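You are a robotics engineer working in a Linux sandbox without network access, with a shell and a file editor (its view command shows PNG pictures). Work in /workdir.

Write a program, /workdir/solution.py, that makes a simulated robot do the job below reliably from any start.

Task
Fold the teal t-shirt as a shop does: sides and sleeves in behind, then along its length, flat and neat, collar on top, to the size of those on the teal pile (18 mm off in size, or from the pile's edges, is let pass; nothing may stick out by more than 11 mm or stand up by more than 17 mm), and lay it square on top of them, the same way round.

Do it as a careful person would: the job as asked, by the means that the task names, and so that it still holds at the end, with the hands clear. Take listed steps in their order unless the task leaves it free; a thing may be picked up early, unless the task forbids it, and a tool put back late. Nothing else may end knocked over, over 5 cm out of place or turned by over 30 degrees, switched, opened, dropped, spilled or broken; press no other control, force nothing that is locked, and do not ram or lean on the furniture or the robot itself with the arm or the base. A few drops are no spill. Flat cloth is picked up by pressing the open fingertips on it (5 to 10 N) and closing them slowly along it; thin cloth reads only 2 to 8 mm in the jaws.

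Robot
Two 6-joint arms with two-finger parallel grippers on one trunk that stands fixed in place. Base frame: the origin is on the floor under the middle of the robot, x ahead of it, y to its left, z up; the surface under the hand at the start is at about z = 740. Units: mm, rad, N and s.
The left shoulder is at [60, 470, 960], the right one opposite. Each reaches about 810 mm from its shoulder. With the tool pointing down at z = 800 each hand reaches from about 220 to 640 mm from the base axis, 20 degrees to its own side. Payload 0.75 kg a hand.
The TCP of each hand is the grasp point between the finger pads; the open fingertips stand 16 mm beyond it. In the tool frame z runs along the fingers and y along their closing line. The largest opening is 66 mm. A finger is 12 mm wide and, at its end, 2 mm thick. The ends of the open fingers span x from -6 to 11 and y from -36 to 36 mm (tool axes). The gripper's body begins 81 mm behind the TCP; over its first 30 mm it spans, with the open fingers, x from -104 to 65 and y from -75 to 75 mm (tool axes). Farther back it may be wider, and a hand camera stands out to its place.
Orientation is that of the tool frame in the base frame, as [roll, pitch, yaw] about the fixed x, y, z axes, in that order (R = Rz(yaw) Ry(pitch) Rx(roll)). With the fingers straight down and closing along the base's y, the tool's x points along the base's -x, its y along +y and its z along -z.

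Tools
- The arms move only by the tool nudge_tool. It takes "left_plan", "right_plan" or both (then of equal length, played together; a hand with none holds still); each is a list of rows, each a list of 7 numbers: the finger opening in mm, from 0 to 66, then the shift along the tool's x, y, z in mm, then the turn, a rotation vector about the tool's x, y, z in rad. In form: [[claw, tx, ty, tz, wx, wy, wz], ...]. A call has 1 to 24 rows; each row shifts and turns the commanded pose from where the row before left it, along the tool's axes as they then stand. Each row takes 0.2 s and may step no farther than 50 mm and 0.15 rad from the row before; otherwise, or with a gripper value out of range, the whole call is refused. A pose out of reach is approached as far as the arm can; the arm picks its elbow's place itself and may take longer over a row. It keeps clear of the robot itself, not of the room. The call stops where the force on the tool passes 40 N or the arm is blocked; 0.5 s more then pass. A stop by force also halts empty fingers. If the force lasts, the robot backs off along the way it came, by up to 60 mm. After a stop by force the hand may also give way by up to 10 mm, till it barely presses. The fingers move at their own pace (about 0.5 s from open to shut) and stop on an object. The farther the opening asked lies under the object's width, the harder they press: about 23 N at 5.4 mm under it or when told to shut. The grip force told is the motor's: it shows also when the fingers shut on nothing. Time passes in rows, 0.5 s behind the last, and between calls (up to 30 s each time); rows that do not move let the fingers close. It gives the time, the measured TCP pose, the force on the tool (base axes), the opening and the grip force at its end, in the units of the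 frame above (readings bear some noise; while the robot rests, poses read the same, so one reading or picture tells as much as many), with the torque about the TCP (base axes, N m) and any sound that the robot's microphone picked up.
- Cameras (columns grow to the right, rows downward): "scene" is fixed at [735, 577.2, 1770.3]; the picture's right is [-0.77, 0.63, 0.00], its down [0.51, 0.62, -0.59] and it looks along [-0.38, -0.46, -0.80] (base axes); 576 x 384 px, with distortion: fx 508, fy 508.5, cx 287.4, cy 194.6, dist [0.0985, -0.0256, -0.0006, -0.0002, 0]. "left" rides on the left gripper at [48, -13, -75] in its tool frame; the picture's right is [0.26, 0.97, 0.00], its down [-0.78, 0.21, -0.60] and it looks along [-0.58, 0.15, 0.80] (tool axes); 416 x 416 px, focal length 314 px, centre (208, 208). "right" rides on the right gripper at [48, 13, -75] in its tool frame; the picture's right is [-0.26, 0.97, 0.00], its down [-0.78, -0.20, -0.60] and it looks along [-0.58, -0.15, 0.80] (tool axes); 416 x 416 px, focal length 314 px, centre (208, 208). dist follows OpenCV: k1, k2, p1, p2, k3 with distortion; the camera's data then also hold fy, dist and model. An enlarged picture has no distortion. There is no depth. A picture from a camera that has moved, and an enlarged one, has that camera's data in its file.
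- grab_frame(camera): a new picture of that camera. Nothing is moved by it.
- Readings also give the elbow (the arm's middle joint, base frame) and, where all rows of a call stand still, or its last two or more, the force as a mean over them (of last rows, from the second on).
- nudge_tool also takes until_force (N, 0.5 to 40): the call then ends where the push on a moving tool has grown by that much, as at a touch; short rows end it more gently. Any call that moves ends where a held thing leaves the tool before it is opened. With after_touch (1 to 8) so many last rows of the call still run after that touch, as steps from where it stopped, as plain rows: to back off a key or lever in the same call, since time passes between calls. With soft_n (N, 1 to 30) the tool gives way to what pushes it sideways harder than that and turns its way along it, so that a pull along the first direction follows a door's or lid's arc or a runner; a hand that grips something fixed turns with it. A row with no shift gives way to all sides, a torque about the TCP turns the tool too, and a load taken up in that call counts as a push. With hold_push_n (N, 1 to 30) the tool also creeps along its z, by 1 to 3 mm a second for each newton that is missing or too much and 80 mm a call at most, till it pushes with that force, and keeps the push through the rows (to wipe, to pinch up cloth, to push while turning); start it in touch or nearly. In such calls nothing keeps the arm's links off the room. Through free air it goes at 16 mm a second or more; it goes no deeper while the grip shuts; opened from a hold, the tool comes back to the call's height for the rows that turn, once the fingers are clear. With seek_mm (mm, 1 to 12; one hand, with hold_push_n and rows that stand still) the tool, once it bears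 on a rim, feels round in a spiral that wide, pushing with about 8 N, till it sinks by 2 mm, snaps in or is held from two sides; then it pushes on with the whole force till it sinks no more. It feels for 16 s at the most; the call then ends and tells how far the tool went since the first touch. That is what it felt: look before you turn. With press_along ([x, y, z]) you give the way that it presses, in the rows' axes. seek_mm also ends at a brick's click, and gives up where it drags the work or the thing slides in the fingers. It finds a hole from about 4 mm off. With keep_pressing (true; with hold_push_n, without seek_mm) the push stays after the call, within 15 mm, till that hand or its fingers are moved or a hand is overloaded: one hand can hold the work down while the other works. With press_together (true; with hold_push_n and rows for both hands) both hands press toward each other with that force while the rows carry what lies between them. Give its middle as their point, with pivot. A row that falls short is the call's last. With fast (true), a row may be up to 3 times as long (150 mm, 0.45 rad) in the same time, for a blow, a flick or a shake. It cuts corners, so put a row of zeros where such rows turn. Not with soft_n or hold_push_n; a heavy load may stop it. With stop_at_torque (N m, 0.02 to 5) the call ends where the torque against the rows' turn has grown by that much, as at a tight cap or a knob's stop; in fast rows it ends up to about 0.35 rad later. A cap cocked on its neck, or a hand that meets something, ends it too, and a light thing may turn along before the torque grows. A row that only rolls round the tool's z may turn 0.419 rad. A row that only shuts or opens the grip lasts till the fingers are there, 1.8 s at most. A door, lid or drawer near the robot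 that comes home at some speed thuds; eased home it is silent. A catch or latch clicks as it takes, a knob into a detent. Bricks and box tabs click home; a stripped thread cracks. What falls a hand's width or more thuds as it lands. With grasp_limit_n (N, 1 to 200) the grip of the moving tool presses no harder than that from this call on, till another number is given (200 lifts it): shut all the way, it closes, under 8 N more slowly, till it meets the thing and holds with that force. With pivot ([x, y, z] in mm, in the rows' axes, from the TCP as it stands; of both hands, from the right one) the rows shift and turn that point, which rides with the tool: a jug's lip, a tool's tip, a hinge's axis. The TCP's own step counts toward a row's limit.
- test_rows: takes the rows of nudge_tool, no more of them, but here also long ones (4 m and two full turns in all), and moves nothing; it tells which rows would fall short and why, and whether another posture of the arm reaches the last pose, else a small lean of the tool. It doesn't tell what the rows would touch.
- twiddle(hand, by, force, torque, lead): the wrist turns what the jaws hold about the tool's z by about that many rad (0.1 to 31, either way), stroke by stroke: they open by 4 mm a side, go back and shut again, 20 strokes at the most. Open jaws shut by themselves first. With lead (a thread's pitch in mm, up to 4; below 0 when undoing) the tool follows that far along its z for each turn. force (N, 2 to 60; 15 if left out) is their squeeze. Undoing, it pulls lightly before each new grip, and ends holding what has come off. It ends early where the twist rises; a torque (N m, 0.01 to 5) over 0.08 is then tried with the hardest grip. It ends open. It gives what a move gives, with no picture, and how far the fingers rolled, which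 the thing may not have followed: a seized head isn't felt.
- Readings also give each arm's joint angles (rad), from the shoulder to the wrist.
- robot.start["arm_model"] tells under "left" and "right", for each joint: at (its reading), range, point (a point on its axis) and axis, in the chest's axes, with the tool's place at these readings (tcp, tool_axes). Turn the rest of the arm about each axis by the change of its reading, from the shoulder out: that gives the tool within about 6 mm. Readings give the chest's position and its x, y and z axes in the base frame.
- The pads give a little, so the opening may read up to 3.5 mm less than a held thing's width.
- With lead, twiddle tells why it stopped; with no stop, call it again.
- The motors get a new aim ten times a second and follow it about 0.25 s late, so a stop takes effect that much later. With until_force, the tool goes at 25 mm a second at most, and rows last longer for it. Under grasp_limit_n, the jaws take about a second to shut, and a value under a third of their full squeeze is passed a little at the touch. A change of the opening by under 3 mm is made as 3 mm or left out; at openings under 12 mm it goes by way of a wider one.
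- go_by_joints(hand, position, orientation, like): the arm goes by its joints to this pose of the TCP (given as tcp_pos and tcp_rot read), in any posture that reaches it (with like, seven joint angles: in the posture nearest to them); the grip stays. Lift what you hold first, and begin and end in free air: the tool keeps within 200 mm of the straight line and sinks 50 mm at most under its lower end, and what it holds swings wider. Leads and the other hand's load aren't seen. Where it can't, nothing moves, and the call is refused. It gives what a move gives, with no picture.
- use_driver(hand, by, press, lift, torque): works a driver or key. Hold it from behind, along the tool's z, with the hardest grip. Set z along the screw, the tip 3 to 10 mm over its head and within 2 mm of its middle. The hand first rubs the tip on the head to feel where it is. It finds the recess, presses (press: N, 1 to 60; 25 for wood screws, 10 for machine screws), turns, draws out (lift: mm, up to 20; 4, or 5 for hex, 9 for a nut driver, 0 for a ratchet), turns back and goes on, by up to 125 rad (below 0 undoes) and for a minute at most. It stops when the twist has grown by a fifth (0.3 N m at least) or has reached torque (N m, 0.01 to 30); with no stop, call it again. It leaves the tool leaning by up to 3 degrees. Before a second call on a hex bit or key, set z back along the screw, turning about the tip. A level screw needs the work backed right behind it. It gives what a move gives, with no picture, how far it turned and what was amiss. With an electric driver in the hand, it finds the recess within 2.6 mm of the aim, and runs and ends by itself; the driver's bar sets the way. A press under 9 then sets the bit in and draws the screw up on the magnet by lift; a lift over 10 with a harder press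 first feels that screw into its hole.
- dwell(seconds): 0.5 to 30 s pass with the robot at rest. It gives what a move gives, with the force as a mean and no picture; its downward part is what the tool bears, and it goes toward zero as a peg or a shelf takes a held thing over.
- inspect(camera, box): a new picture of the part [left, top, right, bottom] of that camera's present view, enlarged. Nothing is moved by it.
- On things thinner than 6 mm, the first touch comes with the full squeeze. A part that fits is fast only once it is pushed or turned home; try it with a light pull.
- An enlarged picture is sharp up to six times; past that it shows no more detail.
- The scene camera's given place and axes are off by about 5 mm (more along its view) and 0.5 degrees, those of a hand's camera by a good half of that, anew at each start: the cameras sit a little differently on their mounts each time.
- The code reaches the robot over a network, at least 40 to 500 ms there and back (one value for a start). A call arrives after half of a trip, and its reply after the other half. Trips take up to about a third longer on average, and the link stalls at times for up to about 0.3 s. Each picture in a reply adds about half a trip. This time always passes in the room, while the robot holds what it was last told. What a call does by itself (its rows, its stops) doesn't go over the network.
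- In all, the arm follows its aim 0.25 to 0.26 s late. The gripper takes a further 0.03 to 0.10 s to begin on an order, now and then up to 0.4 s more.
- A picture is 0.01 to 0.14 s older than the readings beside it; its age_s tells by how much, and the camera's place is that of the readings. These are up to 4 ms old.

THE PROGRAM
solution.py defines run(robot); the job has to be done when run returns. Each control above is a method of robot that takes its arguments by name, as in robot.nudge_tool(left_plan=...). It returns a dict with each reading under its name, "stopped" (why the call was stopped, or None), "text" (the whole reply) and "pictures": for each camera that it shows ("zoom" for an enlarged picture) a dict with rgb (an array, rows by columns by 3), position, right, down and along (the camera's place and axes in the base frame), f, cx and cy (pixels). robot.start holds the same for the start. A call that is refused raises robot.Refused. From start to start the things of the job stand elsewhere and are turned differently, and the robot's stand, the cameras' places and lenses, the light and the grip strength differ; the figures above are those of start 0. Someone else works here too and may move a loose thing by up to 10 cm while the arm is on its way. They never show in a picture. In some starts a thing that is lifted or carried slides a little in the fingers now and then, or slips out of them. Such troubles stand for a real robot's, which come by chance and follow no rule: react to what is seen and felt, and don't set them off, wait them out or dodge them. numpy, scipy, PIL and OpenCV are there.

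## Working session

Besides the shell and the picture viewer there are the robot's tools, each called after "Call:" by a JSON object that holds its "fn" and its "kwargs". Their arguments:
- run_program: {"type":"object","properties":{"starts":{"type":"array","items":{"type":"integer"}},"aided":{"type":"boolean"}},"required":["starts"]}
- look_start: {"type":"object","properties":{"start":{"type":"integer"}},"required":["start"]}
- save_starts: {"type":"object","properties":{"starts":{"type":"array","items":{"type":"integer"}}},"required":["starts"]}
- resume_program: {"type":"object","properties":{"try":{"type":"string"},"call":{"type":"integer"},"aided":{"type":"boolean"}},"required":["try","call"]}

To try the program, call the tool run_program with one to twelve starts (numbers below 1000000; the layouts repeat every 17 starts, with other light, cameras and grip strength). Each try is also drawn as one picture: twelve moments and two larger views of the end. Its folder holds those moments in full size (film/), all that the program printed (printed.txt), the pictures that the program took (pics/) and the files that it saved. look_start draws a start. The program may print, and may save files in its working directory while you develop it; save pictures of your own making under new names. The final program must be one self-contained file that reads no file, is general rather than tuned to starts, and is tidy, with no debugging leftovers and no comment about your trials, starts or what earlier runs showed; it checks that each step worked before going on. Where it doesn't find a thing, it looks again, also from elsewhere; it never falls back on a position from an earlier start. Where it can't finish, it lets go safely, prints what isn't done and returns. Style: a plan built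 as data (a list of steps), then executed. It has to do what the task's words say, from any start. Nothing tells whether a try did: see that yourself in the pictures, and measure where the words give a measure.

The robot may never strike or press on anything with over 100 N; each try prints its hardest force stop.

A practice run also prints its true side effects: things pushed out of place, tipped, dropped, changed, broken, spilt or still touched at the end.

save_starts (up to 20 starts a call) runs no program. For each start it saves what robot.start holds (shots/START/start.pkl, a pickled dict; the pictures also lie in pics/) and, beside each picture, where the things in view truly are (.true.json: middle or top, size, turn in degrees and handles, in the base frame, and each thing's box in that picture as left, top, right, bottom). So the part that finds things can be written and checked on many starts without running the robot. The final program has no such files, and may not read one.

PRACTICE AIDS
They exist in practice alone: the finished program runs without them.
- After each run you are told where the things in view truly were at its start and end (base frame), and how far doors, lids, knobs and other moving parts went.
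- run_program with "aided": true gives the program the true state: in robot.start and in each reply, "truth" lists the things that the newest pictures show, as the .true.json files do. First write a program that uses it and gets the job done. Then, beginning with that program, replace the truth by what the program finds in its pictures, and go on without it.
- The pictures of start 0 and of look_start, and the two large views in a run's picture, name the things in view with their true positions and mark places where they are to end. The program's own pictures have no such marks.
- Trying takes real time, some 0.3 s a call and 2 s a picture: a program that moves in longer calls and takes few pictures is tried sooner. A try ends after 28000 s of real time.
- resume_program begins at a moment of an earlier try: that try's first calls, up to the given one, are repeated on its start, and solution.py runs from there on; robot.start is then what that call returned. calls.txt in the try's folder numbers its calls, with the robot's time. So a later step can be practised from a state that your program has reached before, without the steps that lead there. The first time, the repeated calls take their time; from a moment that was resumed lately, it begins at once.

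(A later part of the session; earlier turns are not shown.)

```bash
cd /workdir; cat d2/e11.py; cat d2/h_steps.py
```

```text
def spread(a,robot,V):
    views=survey(a); draw(views,'m0.png'); MEM['pile']=pile_of(views[1::2])
    heap=max(Map(views[-6:]).pieces(),key=lambda p:middle_of(p)[1]); tip,out=tip_of(heap,way(1.57))
    a.move(left=look('left',[tip[0]-60,tip[1]+50,1020],tip),right=look('right',[380,-330,1100],[420,-100]))
    v=a.view('left'); tip,out=tip_of(shirt_in([v],tip),way(1.57))
    take(a,'left',tip,out,20)
    a.move(left=[a.aim('left',150)+pose([-20,-40,0]),hp('left',[350,-50,1200]),hp('left',[320,-110,1355])])
    a.move(left=[hp('left',[320,-110,1300]),hp('left',[340,60,1235]),hp('left',[380,220,1110]),hp('left',[400,390,960])],step=45,
           right=[a.aim('right')]*2+[look('right',[380,-250,1080],[400,-60]),look('right',[360,-130,1080],[380,-30])])
    v=a.view('right'); c=corners(robot); tip,out=tip_of(shirt_in([v],np.array([390,100])),way(-1.57)); draw([v],'m1.png',pts=c+[tip],box=BX)
    take(a,'right',tip,out,24)
    w=245; cy=115
    two=lambda x,z:dict(left=hp('left',[x,cy+w,z]),right=hp('right',[x,cy-w,z]))
    a.move(**path(dict(left=hp('left',[380,350,1080]),right=a.aim('right',150)),two(330,1190),two(280,1160),two(290,1110),two(420,1040),two(590,870)))
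    a.move(gaps={'right':OPEN},right=[a.aim('right'),a.aim('right'),a.aim('right',100)+pose([-30,0,0]),look('right',[350,-110,1130],[380,10])])
    v=a.view('right'); c=corners(robot); tip,out=tip_of(shirt_in([v],np.array([450,50])),way(np.pi+0.35)); draw([v],'m2.png',pts=c+[tip],box=BX)
    take(a,'right',tip,out,20)
    w=V['sleeves']/2; y0=V['y0']
    def both(x,h,w,tilt=0.3,yaw=1.57): return {k:fingers_at(k,np.array([x,y0+s*w]),h,-s*yaw,np.array([0,-s*tilt])) for k,s in SIDE.items()}
    a.move(**path(dict(left=hp('left',[500,280,1020],-0.9),right=a.aim('right',230)+pose([0,-80,0])),both(380,470,w-20),both(250,460,w)))
    a.move(**path(both(250,400,w),both(400,290,w),both(560,120,w),both(625,25,w)))
    release(a); views,c=overview(a,'m4.png',robot,-1)
    m=shirt_in(views,np.array([450,0])); tips={k:tip_of(m,unit([-1,s]))[0] for k,s in SIDE.items()}
    log('HEM',tips,np.linalg.norm(tips['left']-tips['right']))
    line=unit(tips['left']-tips['right']); inward=-across(line)
    spots={k:tips[k]+inward*V['hd']-s*line*14 for k,s in SIDE.items()}
    a.pinch(V['hw'],**{k:grip(k,spots[k],line,-s*1.57) for k,s in SIDE.items()})
    w=np.linalg.norm(spots['left']-spots['right'])/2+2; y0=0
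    a.move(**path(both(340,170,w-4),both(480,380,w),both(620,485,w),both(725,475,w)),rest=2)
    y0=4; ps=[both(665,425,w),both(570,360,w),both(470,280,w)]; y0=10; ps+=[both(370,175,w),both(295,80,w)]; y0=14
    a.move(**path(*ps,both(265,30,w)))
    a.move(step=25,**both(254,V['hemlow'],w,0.15))
    release(a,gap=V['hw']+14,shift={k:(-V['hw']/2,0) for k in HANDS})
    return overview(a,'m5.png',robot)[0]
class Pair:
    def __init__(s,a):
        s.q={h:a.where(h) for h in HANDS}; p={h:(q[:3]+FINGERTIP*axes(q)[:,2])[:2] for h,q in s.q.items()}
        s.c=(p['left']+p['right'])/2; s.D=np.linalg.norm(p['left']-p['right']); s.h=np.pi/2+wrap(angle_of(p['left']-p['right'])-np.pi/2); log('PAIR',s.c,s.D,s.h)
    def __call__(s,c,heading,height,lean=0.,along=(0.,0.),extra=3.,keep=0.):
        d=way(heading); n=-across(d)
        return {h:fingers_at(h,np.asarray(c,float)+d*sg*(s.D+extra)/2,height,s.q[h][5]+heading-s.h,n*lean-d*sg*al+keep*s.q[h][3:5]) for (h,sg),al in zip(SIDE.items(),along)}
def let_go(a,out,gap,wipe):
    k=[(0.4,0.1),(0.8,0.35),(1,0.7),(1,1)]
    a.play({h:[(a.command_for(h,a.aim(h)+pose([*out*wipe*t,0])),gap*g) for g,t in k] for h in HANDS})
    a.move(**{h:[a.aim(h,40),a.aim(h,130)] for h in HANDS})
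def sides(a,robot,V,views):
    m=shirt_in(views,np.array([450,0])); O,u,W0=frame_of(m); W=V['W']; w=V['sw']; log('FRAME',O,u,W0)
    p,q=ends_on(m,O-across(u)*W/2,u); log('LINE',p,q)
    a.move(right=look('right',[480,-330,1100],[600,-100]))
    grab(a,'left',p+u*V['end'],u,w,0.); grab(a,'right',q-u*(V['end']+3),u,w,0.)
    P=Pair(a); X=V['X']+w/2; Y=V['Y']; H=np.pi/2
    a.move(**path(P(P.c+[3,10],P.h,70,keep=1),P(P.c+[5,45],P.h-0.3,180,keep=0.5),P((490,0),H+0.77,300),P((600,Y-25),H+0.25,385),P((X+375,Y),H,372)),rest=3)
    lean,wipe=V['rel'][0]
    a.move(step=38,**path(*[P((X+dx,Y),H,h,lean,(0,-0.4*(dx<200))) for dx,h in ((330,315),(255,240),(195,165),(160,125),(95,70),(50,35))]))
    a.move(step=25,**path(P((X+14,Y),H,15,lean,(0,-.4)),P((X,Y),H,V['low'],lean,(0,-.4)))); a.settle(**P((X,Y),H,V['low'],lean,(0,-.4)))
    let_go(a,np.array([-1.,0]),w+4,wipe)
    views,c=overview(a,'f0.png',robot,1,Y); m=shirt_in(views,np.array([450,Y]))
    O=np.array([X,Y]); u=np.array([0.,1.]); f=np.polyfit(*side_line(m,O,u,1,-170,170),1); O=O+across(u)*f[1]; u=way(angle_of(u)+np.arctan(f[0])); n=-across(u)
    p,q=ends_on(m,O+n*W,u); log('LINE',O,u,p,q,np.median(side_line(m,O,u,-1,20,170)[1]))
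    a.pinch(w,left=grip('left',q-u*V['end'],u,-1.57),right=grip('right',p+u*(V['end']+3),u,1.57))
    P=Pair(a); lean,wipe=V['rel'][1]; H=P.h; at_=lambda dx,h,l=0.:P(P.c+n*(dx-w/2+3),H,h,l)
    a.move(step=35,**path(at_(-10,45),at_(-50,105),at_(-105,148),at_(-145,158)),rest=2)
    a.move(step=28,**path(*[at_(dx,h,-lean) for dx,h in ((-140,125),(-95,72),(-50,36),(-14,16),(0,V['low']))])); a.settle(**at_(0,V['low'],-lean))
    let_go(a,n,w+4,wipe)
    return overview(a,'f1.png',robot,-1,Y)[0]
def box_of(robot,state):
    p=robot.start['pictures']['scene']; d=at(state[:2],40)-p['position']; x,y=np.array([d@p['right'],d@p['down']])/(d@p['along'])*p['f']+[p['cx'],p['cy']]
    x,y=np.clip(x,80,495),np.clip(y,70,313); return [int(x-80),int(y-70),int(x+80),int(y+70)]
def length(a,robot,V,views):
    Y=V['Y']; m=shirt_in(views,np.array([400,Y])); O=middle_of(m); u=np.array([0.,1.])
    for _ in range(2):
        F=[np.polyfit(*side_line(m,O,u,s,-170,170),1) for s in (1,-1)]; f=(F[0]+F[1])/2; O=O+across(u)*f[1]; u=way(angle_of(u)+np.arctan(f[0]))
    lo,hi=np.percentile((MAP[m]-O)@u,[0.15,99.5]); n=-across(u); log('STRIP',O,u,F,lo,hi)
    near,far=ends_on(m,O+u*(lo+V['chest']),n); w=V['lw']; top=0.; state=np.array([450.,0.,0.])
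    pc,pu=MEM['pile']; home,_=see_pile(a,robot,np.array([*pc,angle_of(pu)]),name='p0.png'); MEM['home']=home; goal=np.array([V['px'],Y+V['py'],0.25])
    fetch=lambda:slide(a,robot,home,goal,np.array([0.5,1,70]),0.2,36.,'pf')
    if V['pile']: state=fetch(); top=41.
    a.move(right=look('right',[330,-250,1100],[400,-100]))
    grab(a,'left',far-n*V['inset'],n,w,-3.14)
    p=near+n*V['inset']; yaw=angle_of(n)
    for off,lean in ((0,.45),(.15,.45),(.3,.45),(.4,.5),(.5,.55),(.7,.6)):
        q=leaning('right',p,yaw+off,lean)
        if reaches('right',q+pose([0,0,30])): break
    a.pinch(w,right=q); P=Pair(a); P.q['right'][5]-=off; pu=way(state[2]); H=np.pi/2+state[2]; al=(0.3,0.12); end=state[:2]-pu*(V['chest']/2-w/2)
    a.move(step=35,**path(P(P.c-u*V['peel']*0.2,P.h,60,keep=1),P(P.c-u*V['peel']*0.7,P.h,170,keep=1),P(P.c-u*V['peel'],P.h+0.2,262,keep=0.5,along=(0.1,0.2))))
    a.move(step=35,**path(P((P.c-u*V['peel']+end+pu*250)/2,(P.h+0.2+H)/2,top+265,along=al),P(end+pu*255,H,top+250,along=al)),rest=3)
    lean,wipe=V['rel'][2]
    a.move(step=30,**path(*[P(end+pu*dx,H,top+h,lean,al) for dx,h in ((215,205),(150,140),(80,72),(35,36),(8,20),(0,V['plow']))])); a.settle(**P(end,H,top+V['plow'],lean,al))
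    let_go(a,-pu,w+4,min(wipe,24))
    a.move(left=[a.aim('left',60)+pose([30,120,0]),hp('left',[380,200,1050])],right=[a.aim('right',100)+pose([80,0,0],a.aim('right')[3:5]*-1),above('right',state[:2])]); v=a.view('right'); c=corners(robot)
    draw([v],'g0.png',top+16,zoom=3,box=np.array([*(state[:2]-190),*(state[:2]+190)]),pts=c,polys=[[state[:2]+spin(np.array(k)*[122,107.5],state[2]) for k in ((1,1),(1,-1),(-1,-1),(-1,1))]])
    cv2.imwrite('h0.png',robot.inspect(camera='scene',box=box_of(robot,state))['pictures']['zoom']['rgb'][...,::-1])
    if V['pile']:
        slide(a,robot,state,home,np.array([1,1,120]),0.45,50.,'pr'); corners(robot)
def run(robot):
    a=Arms(robot); t=shirt_of(robot.start); L=layout(t); MEM['L']=L
    order=[0,1,3,4,5,6,7,9,11,13,15,16]; n=order.index(L); R=[(0.35,14),(0.,36),(0.35,36),(0.,0)]
    V=dict(y0={7:15,11:25,5:-25,6:-25,15:-40}.get(L,0),sleeves=450,hw=32.,hd=17,hemlow=(6,-3)[n%2],W=216,sw=(30.,38.)[n//6],end=(11,18)[n//3%2],X=295,Y=(105,125)[n//2%2] if n%2 else 50,low=(9,14)[n//4%2],
           rel=(R[n%4],R[(n+n//4+1)%4],R[n//2%3]),chest=240,lw=(34.,46.)[n//2%2],inset=(16,28)[n%3==0],peel=(150,0)[n%3==1],pile=n%2==1,px=390,py=-392,plow=(15,22)[n//6])
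    log('layout',L,V)
    try: length(a,robot,V,sides(a,robot,V,spread(a,robot,V)))
    except Trouble as e: print('trouble',e)
def spread(a,robot,V):
    views=survey(a); draw(views,'m0.png'); MEM['pile']=pile_of(views[1::2])
    heap=max(Map(views[-6:]).pieces(),key=lambda p:middle_of(p)[1]); tip,out=tip_of(heap,way(1.57))
    a.move(left=look('left',[tip[0]-60,tip[1]+50,1020],tip),right=look('right',[380,-330,1100],[420,-100]))
    v=a.view('left'); tip,out=tip_of(shirt_in([v],tip),way(1.57))
    take(a,'left',tip,out,20)
    a.move(left=[a.aim('left',150)+pose([-20,-40,0]),hp('left',[350,-50,1200]),hp('left',[320,-110,1355])])
    a.move(left=[hp('left',[320,-110,1300]),hp('left',[340,60,1235]),hp('left',[380,220,1110]),hp('left',[400,390,960])],step=45,
           right=[a.aim('right')]*2+[look('right',[380,-250,1080],[400,-60]),look('right',[360,-130,1080],[380,-30])])
    v=a.view('right'); c=corners(robot); tip,out=tip_of(shirt_in([v],np.array([390,100])),way(-1.57)); draw([v],'m1.png',pts=c+[tip],box=BX)
    take(a,'right',tip,out,24)
    w=245; cy=115
    two=lambda x,z:dict(left=hp('left',[x,cy+w,z]),right=hp('right',[x,cy-w,z]))
    a.move(**path(dict(left=hp('left',[380,350,1080]),right=a.aim('right',150)),two(330,1190),two(280,1160),two(290,1110),two(420,1040),two(590,870)))
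    a.move(gaps={'right':OPEN},right=[a.aim('right'),a.aim('right'),a.aim('right',100)+pose([-30,0,0]),look('right',[350,-110,1130],[380,10])])
    v=a.view('right'); c=corners(robot); tip,out=tip_of(shirt_in([v],np.array([450,50])),way(np.pi+0.35)); draw([v],'m2.png',pts=c+[tip],box=BX)
    take(a,'right',tip,out,20)
    w=V['sleeves']/2; y0=V['y0']
    def both(x,h,w,tilt=0.3,yaw=1.57): return {k:fingers_at(k,np.array([x,y0+s*w]),h,-s*yaw,np.array([0,-s*tilt])) for k,s in SIDE.items()}
    a.move(**path(dict(left=hp('left',[500,280,1020],-0.9),right=a.aim('right',230)+pose([0,-80,0])),both(380,470,w-20),both(250,460,w)))
    a.move(**path(both(250,400,w),both(400,290,w),both(560,120,w),both(625,25,w)))
    release(a); views,c=overview(a,'m4.png',robot,-1)
    return views
class Pair:
    def __init__(s,a):
        s.q={h:a.where(h) for h in HANDS}; p={h:(q[:3]+FINGERTIP*axes(q)[:,2])[:2] for h,q in s.q.items()}
        s.c=(p['left']+p['right'])/2; s.D=np.linalg.norm(p['left']-p['right']); s.h=np.pi/2+wrap(angle_of(p['left']-p['right'])-np.pi/2); log('PAIR',s.c,s.D,s.h)
    def __call__(s,c,heading,height,lean=0.,along=(0.,0.),extra=3.,keep=0.):
        d=way(heading); n=-across(d)
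        return {h:fingers_at(h,np.asarray(c,float)+d*sg*(s.D+extra)/2,height,s.q[h][5]+heading-s.h,n*lean-d*sg*al+keep*s.q[h][3:5]) for (h,sg),al in zip(SIDE.items(),along)}
def box_of(robot,state):
    p=robot.start['pictures']['scene']; d=at(state[:2],40)-p['position']; x,y=np.array([d@p['right'],d@p['down']])/(d@p['along'])*p['f']+[p['cx'],p['cy']]
    x,y=np.clip(x,80,495),np.clip(y,70,313); return [int(x-80),int(y-70),int(x+80),int(y+70)]
def soft(f,*a,**k):
    try: f(*a,**k)
    except Trouble as e: log('SOFT',e)
def let_go(a,out,gap):
    k=[(0.3,0.3),(0.65,0.65),(1,1),(1,1)]
    soft(a.play,{h:[(a.command_for(h,a.aim(h)+pose([*out[h]*t,0])),gap*g) for g,t in k] for h in HANDS})
    a.move(**{h:[a.aim(h,40),a.aim(h,130)] for h in HANDS})
def firm(a,w,poses,deeper,push=7.,creep=None):
    for n in range(3):
        a.pinch(w,push,creep,**poses)
        poses={h:q+pose([*deeper[h],0]) for h,q in poses.items() if not a.holds(h)}
        log('GAPS',[a.reading[h+'_finger_gap'] for h in HANDS])
        if not poses: return
    raise Trouble('empty')
def axis_of(m,half):
    O=middle_of(m); u=np.array([0.,1.])
    for _ in range(2):
        F=[np.polyfit(*side_line(m,O,u,s,-half,half),1) for s in (1,-1)]; f=(F[0]+F[1])/2; O=O+across(u)*f[1]; u=way(angle_of(u)+np.arctan(f[0]))
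    lo,hi=np.percentile((MAP[m]-O)@u,[0.15,99.5]); log('STRIP',O,u,F,lo,hi); return O+u*lo,u,hi-lo
def scoop(a,m,p,u,w,out,tilt,creep,far=1):
    n=-across(u)*far; edges=dict(zip(('right','left'),ends_on(m,p,n))); inward={h:-n*s for h,s in SIDE.items()}; poses={}
    for h,s in SIDE.items():
        xy=edges[h]+inward[h]*(w/2-out); yaw=angle_of(-s*u)
        for lean in np.arange(0,0.71,0.05):
            poses[h]=fingers_at(h,xy,2.,yaw,way(yaw)*lean+inward[h]*tilt); q=pose(poses[h][:3],way(yaw)*lean+inward[h]*tilt,yaw)
            if reaches(h,q-pose([0,0,10])): break
    log('EDGES',edges); firm(a,w,poses,{h:inward[h]*6 for h in HANDS},8.,{h:inward[h]*creep for h in HANDS})
    return Pair(a),(edges['left']+edges['right'])/2
def shot(a,robot,name,c,top,hand='right',ang=None):
    v=a.view(hand); t=corners(robot)
    draw([v],name+'.png',top+16,zoom=3,box=np.array([*(c-180),*(c+180)]),pts=t,polys=[] if ang is None else [[c+spin(np.array(k)*[122,107.5],ang) for k in ((1,1),(1,-1),(-1,-1),(-1,1))]])
    cv2.imwrite(name+'z.png',robot.inspect(camera='scene',box=box_of(robot,c))['pictures']['zoom']['rgb'][...,::-1]); return v
def peek(robot,name):
    cv2.imwrite(name+'.png',robot.grab_frame(camera='scene')['pictures']['scene']['rgb'][40:,60:460,::-1]); corners(robot)
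def zoom(robot,name,p,half=(85,70),truth=True):
    c=robot.start['pictures']['scene'] if 'scene' in robot.start.get('pictures',{}) else dict(position=np.array([735,577.2,1770.3]),right=np.array([-.77,.63,0]),down=np.array([.51,.62,-.59]),along=np.array([-.38,-.46,-.8]),f=508,cx=287,cy=194)
    d=np.asarray(p,float)-c['position']; x,y=np.array([d@c['right'],d@c['down']])/(d@c['along'])*c['f']+[c['cx'],c['cy']]
    x,y=np.clip(x,half[0],575-half[0]),np.clip(y,half[1],383-half[1]); r=robot.inspect(camera='scene',box=[int(x-half[0]),int(y-half[1]),int(x+half[0]),int(y+half[1])])
    cv2.imwrite(name+'.png',r['pictures']['zoom']['rgb'][...,::-1]); t=shirt_of(r)
    if t: log('  TRUTH',name,t['own_corners'],t['neck'],t['top_z'])
def top_shot(a,robot,name,c,top,ang,hand='left'):
    o=OTHER[hand]; a.move(**{hand:[a.aim(hand,60),above(hand,c,1230.)],o:[a.aim(o,60),hp(o,[380,SIDE[o]*300,1080])]})
    v=a.view(hand); draw([v],name+'.png',top+16,zoom=3,box=np.array([*(c-180),*(c+180)]),polys=[[c+spin(np.array(k)*[122,107.5],ang) for k in ((1,1),(1,-1),(-1,-1),(-1,1))]])
    zoom(robot,name+'z',at(c,top+20),(70,58)); return v
```

```bash
cd /workdir; cat d2/a_kin.py d2/b_arms.py
```

```text
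import numpy as np
import cv2
from scipy import ndimage, optimize
from scipy.spatial.transform import Rotation

HANDS = ('left', 'right')
UP = np.array([0., 0., 1.])
TABLE = 740.
SHOULDER = {'left': np.array([60., 470., 960.]), 'right': np.array([60., -470., 960.])}
UPPER_ARM, FOREARM, WRIST, BEND = 305.85, 300., 199.7, 0.196
LIMITS = np.array([[-2.95, 2.95], [-1.7, 1.2], [0.55, 3.], [-2.3, 2.3], [0.15, 2.1], [-2.9, 2.9]])
FINGERTIP, OPEN = 16., 66.
CAMERA = {'left': (np.array([48., -13., -75.]), np.array([[.26, .97, 0.], [-.78, .21, -.6], [-.58, .15, .8]]).T),
          'right': (np.array([48., 13., -75.]), np.array([[-.26, .97, 0.], [-.78, -.2, -.6], [-.58, -.15, .8]]).T)}


def unit(v):
    v = np.asarray(v, float)
    return v / max(np.linalg.norm(v), 1e-9)


def way(angle):
    return np.array([np.cos(angle), np.sin(angle)])


def angle_of(v):
    return float(np.arctan2(v[1], v[0]))


def across(v):
    return np.array([-v[1], v[0]])


def wrap(angle):
    return (angle + np.pi) % (2 * np.pi) - np.pi


def turn(vector):
    return Rotation.from_rotvec(vector).as_matrix()


def at(xy, height):
    return np.array([xy[0], xy[1], TABLE + height])


def azimuth(hand, p):
    return angle_of(np.asarray(p[:2]) - SHOULDER[hand][:2])


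def pose(p, lean=(0., 0.), yaw=0.):
    """A tool pose as six numbers: its place, the way its fingers lean from straight down, and its yaw."""
    return np.array([*p, *lean, yaw], float)


def axes(q):
    return turn([q[4], -q[3], 0.]) @ turn([0., 0., q[5]]) @ np.diag([-1., 1., -1.])


def pose_of(hand, p, rot):
    z = rot[:, 2]
    lean = unit(z[:2]) * np.arccos(np.clip(-z[2], -1, 1))
    y = turn([lean[1], -lean[0], 0.]).T @ rot[:, 1]
    ahead = azimuth(hand, p - WRIST * z)
    return pose(p, lean, ahead + wrap(angle_of(y) - np.pi / 2 - ahead))


def joints(hand, q):
    """The arm's joint angles at a pose, or None beyond its reach."""
    rot = axes(q)
    w = q[:3] - rot[:, 2] * WRIST - SHOULDER[hand]
    d = np.linalg.norm(w)
    if not 60 < d < UPPER_ARM + FOREARM - 0.5:
        return None
    rise = np.arctan2(w[2], np.hypot(w[0], w[1]))
    upper = rise + np.arccos((UPPER_ARM ** 2 + d * d - FOREARM ** 2) / (2 * UPPER_ARM * d))
    fore = rise - np.arccos((FOREARM ** 2 + d * d - UPPER_ARM ** 2) / (2 * FOREARM * d))
    m = (turn([0., 0., angle_of(w)]) @ turn([0., -fore, 0.])).T @ rot @ np.array([[0, 0, -1.], [0, 1, 0], [1, 0, 0]])
    wrist = np.arctan2(m[1, 0], -m[2, 0]), np.arccos(np.clip(m[0, 0], -1, 1)), np.arctan2(m[0, 1], m[0, 2])
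    return np.array([angle_of(w), np.pi / 2 - upper - BEND, upper + BEND - fore, *wrist])


def tool_at(shoulder, j):
    """The TCP's place and axes at these joint angles; takes one posture or many."""
    base, upper, fore = j[..., 0], j[..., 1] + BEND, j[..., 1] + j[..., 2] - np.pi / 2
    out = UPPER_ARM * np.sin(upper) + FOREARM * np.cos(fore)
    wrist = np.stack([out * np.cos(base), out * np.sin(base), UPPER_ARM * np.cos(upper) - FOREARM * np.sin(fore)], -1)
    rot = (Rotation.from_euler('ZY', np.stack([base, fore], -1)) * Rotation.from_euler('XYX', j[..., 3:])).as_matrix()
    rot = rot @ np.array([[0, 0, 1.], [0, 1, 0], [-1, 0, 0]])
    return shoulder + wrist + WRIST * rot[..., 2], rot


def shifted(hand, q, offsets):
    """The pose that the tool has if the joints stand off by these angles."""
    j = joints(hand, q)
    if j is None:
        return q
    moved = pose_of(hand, *tool_at(SHOULDER[hand], j + offsets))
    moved[5] = q[5] + wrap(moved[5] - q[5])
    return moved


def reaches(hand, q):
    j = joints(hand, q)
    return j is not None and np.minimum(j - LIMITS[:, 0], LIMITS[:, 1] - j).min() > 0


def spare(hand, q):
    """The least angle that any joint has to spare at a pose; below zero out of reach."""
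    j = joints(hand, q)
    return -9. if j is None else np.minimum(j - LIMITS[:, 0], LIMITS[:, 1] - j).min()


def leaning_out(hand, xy, posed):
    """The first pose that the arm reaches as the lean that is added to it grows outward."""
    outward, best = way(azimuth(hand, xy)), None
    for extra in np.arange(0., 2.2, 0.02):
        q = posed(extra * outward)
        j = joints(hand, q)
        if j is not None and j[1] < LIMITS[1, 1] and j[2] > LIMITS[2, 0] and j[4] < LIMITS[4, 1]:
            return q
    return posed(0. * outward)


def within_reach(hand, q):
    """The pose, leaning outward as far as the arm needs to get there."""
    return leaning_out(hand, q, lambda extra: pose(q[:3], q[3:5] + extra, q[5]))


def fingers_at(hand, xy, height, yaw, lean=(0., 0.)):
    """The pose with the fingertips at this place, leaning outward as far as the arm needs."""
    def posed(extra):
        q = pose(at(xy, height), lean + extra, yaw)
        return q - pose(FINGERTIP * axes(q)[:, 2])
    return leaning_out(hand, xy, posed)


def looking(hand, eye, target, down):
    """The pose that puts a hand's camera at eye, looking at target, with the picture's bottom toward down."""
    along = unit(np.asarray(target, float) - eye)
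    down = np.append(down, 0.)
    down = unit(down - along * (down @ along))
    u, _, v = np.linalg.svd(CAMERA[hand][1])
    rot = np.column_stack([np.cross(down, along), down, along]) @ (u @ v).T
    return pose_of(hand, np.asarray(eye, float) - rot @ CAMERA[hand][0], rot)


def pinch_pose(hand, xy, line, height=0., yaw_near=None, lean_along=None):
    """Fingertips level at xy, closing across line, leaning along it as little as reach allows."""
    ahead = azimuth(hand, xy)
    near = ahead if yaw_near is None else yaw_near
    yaws = sorted((ahead + wrap(angle_of(line) + k * np.pi - ahead) for k in (0, 1)), key=lambda a: abs(a - near))
    for tilt in np.arange(0., 0.9, 0.05):
        for yaw in yaws:
            for lean in (tilt, -tilt) if tilt < 0.56 else (tilt,):
                q = pose(at(xy, height), way(yaw) * lean, yaw)
                q[:3] -= FINGERTIP * axes(q)[:, 2]
                if reaches(hand, q + pose([0, 0, 60])) and reaches(hand, q + pose([0, 0, -15])):
                    return q
    return None


CLOSING = ((0, 1), (0, 1), (0.2, 1), (0.55, 0.7), (0.9, 0.35), (1, 0))


class Trouble(Exception):
    """A step did not have its effect."""


def twist(a, b):
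    return 20 * Rotation.from_matrix(axes(a).T @ axes(a + (b - a) / 20)).magnitude()


def apart(a, b):
    return np.linalg.norm((a - b)[:3]) + 200 * Rotation.from_matrix(axes(a).T @ axes(b)).magnitude()


class Arms:
    """Moves the hands along true poses in the base frame, and looks through their cameras."""

    def __init__(self, robot):
        self.robot, self.reading, self.calibration = robot, robot.start, Calibration()
        self.command = {h: self.read(h) for h in HANDS}
        self.gap = {h: OPEN if self.reading[h + '_finger_gap'] > 15 else 0. for h in HANDS}

    def read(self, hand):
        rot = Rotation.from_euler('xyz', self.reading[hand + '_tcp_rot']).as_matrix()
        return pose_of(hand, np.array(self.reading[hand + '_tcp_pos'], float), rot)

    def where(self, hand):
        return shifted(hand, self.read(hand), self.calibration.offsets(hand))

    def aim(self, hand, rise=0.):
        return shifted(hand, self.command[hand], self.calibration.offsets(hand)) + pose([0, 0, rise])

    def command_for(self, hand, q):
        return shifted(hand, within_reach(hand, q), -self.calibration.offsets(hand))

    def holds(self, hand):
        return self.gap[hand] == 0 and 0.5 < self.reading[hand + '_finger_gap'] < 20

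    def view(self, hand):
        view = View(hand, self.robot.grab_frame(camera=hand)['pictures'][hand], self.read(hand))
        self.calibration.correct([view])
        lag = (self.read(hand) - self.command[hand])[:3]
        self.command[hand][:3] += lag - np.clip(lag, -10, 10)
        keep_view(view)  # DEV
        return view

    def play(self, tracks, **options):
        """Plays equally long lists of (commanded pose, gap), one for each hand named."""
        count, done, short = len(next(iter(tracks.values()))), 0, 0
        while done < count:
            size, plans = min(24, count - done), {}
            for hand, track in tracks.items():
                before, rows = self.command[hand], []
                for q, gap in track[done:done + size]:
                    rot = axes(before)
                    rows.append([float(v) for v in (gap, *(rot.T @ (q - before)[:3]),
                                                    *Rotation.from_matrix(rot.T @ axes(q)).as_rotvec())])
                    before = q
                plans[hand + '_plan'] = rows
            self.reading = self.robot.nudge_tool(**plans, **options)
            off = [max(apart(self.read(h), track[done + k][0]) for h, track in tracks.items()) for k in range(size)]
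            last = size - 1 if off[-1] < 60 else int(np.argmin(off))
            for hand, track in tracks.items():
                self.command[hand], self.gap[hand] = track[done + last][0].copy(), track[done + last][1]
            note_move(self, tracks, off[-1])  # DEV
            short += off[-1] >= 60
            if self.reading['stopped'] or short > 2:
                self.command.update({h: self.read(h) for h in tracks})
                raise Trouble(self.reading['stopped'] or 'a hand fell short of its aim')
            done += last + 1

    def move(self, step=45., gaps=None, rest=0, **paths):
        """Takes the hands together through lists of poses; the fingers go to gaps as they set off."""
        gaps = {h: (gaps or {}).get(h, self.gap[h]) for h in paths}
        paths = {h: [self.aim(h)] + list(np.atleast_2d(p)) for h, p in paths.items()}
        tracks = {h: [(self.command[h], gaps[h])] for h in paths}
        for leg in range(len(next(iter(paths.values()))) - 1):
            ends = {h: (p[leg], p[leg + 1]) for h, p in paths.items()}
            count = 1 + int(max(max(np.linalg.norm((b - a)[:3]) / step, twist(a, b) / 0.125) for a, b in ends.values()))
            for k in range(1, count + 1):
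                pairs = {h: (tracks[h][-1][0], self.command_for(h, a + (b - a) * k / count)) for h, (a, b) in ends.items()}
                parts = 1 + int(max(max(np.linalg.norm((b - a)[:3]) / 49, twist(a, b) / 0.142) for a, b in pairs.values()))
                for hand, (a, b) in pairs.items():
                    tracks[hand] += [(a + (b - a) * i / parts, gaps[hand]) for i in range(1, parts + 1)]
        self.play({h: track[1:] + track[-1:] * rest for h, track in tracks.items()})

    def settle(self, **goals):
        """Makes up for what the soft joints leave between the hands and their goals."""
        self.move(**{h: self.aim(h) + pose(np.clip((q - self.where(h))[:3], -20, 20)) for h, q in goals.items()})

    def pinch(self, width, push=7., creep=None, **poses):
        """Presses the open fingertips on the cloth under the poses and closes them along it."""
        self.move(gaps=dict.fromkeys(poses, width), **{h: [q + pose([0, 0, 75]), q + pose([0, 0, 16])] for h, q in poses.items()})
        goals = {h: self.command[h] + (q - self.where(h)) * [1, 1, 1, 0, 0, 0] + pose([0, 0, 3]) for h, q in poses.items()}
        down = unit(sum(axes(goal).T @ -UP for goal in goals.values()))
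        try:
            drift = {h: pose([*(creep or {}).get(h, (0, 0)), 0]) for h in poses}
            self.play({h: [(goal + drift[h] * gone, width * share) for gone, share in CLOSING] for h, goal in goals.items()},
                      hold_push_n=push, press_along=[float(v) for v in down])
        except Trouble:
            log('   RECLOSE')  # DEV
            self.play({h: [(self.command[h] - pose([0, 0, 10]), 0.)] * 3 for h in goals})
        for hand in poses:
            self.command[hand][2] = self.read(hand)[2] - 10
            log('   pinch miss', (self.where(hand) - poses[hand]).round(2))  # DEV
```

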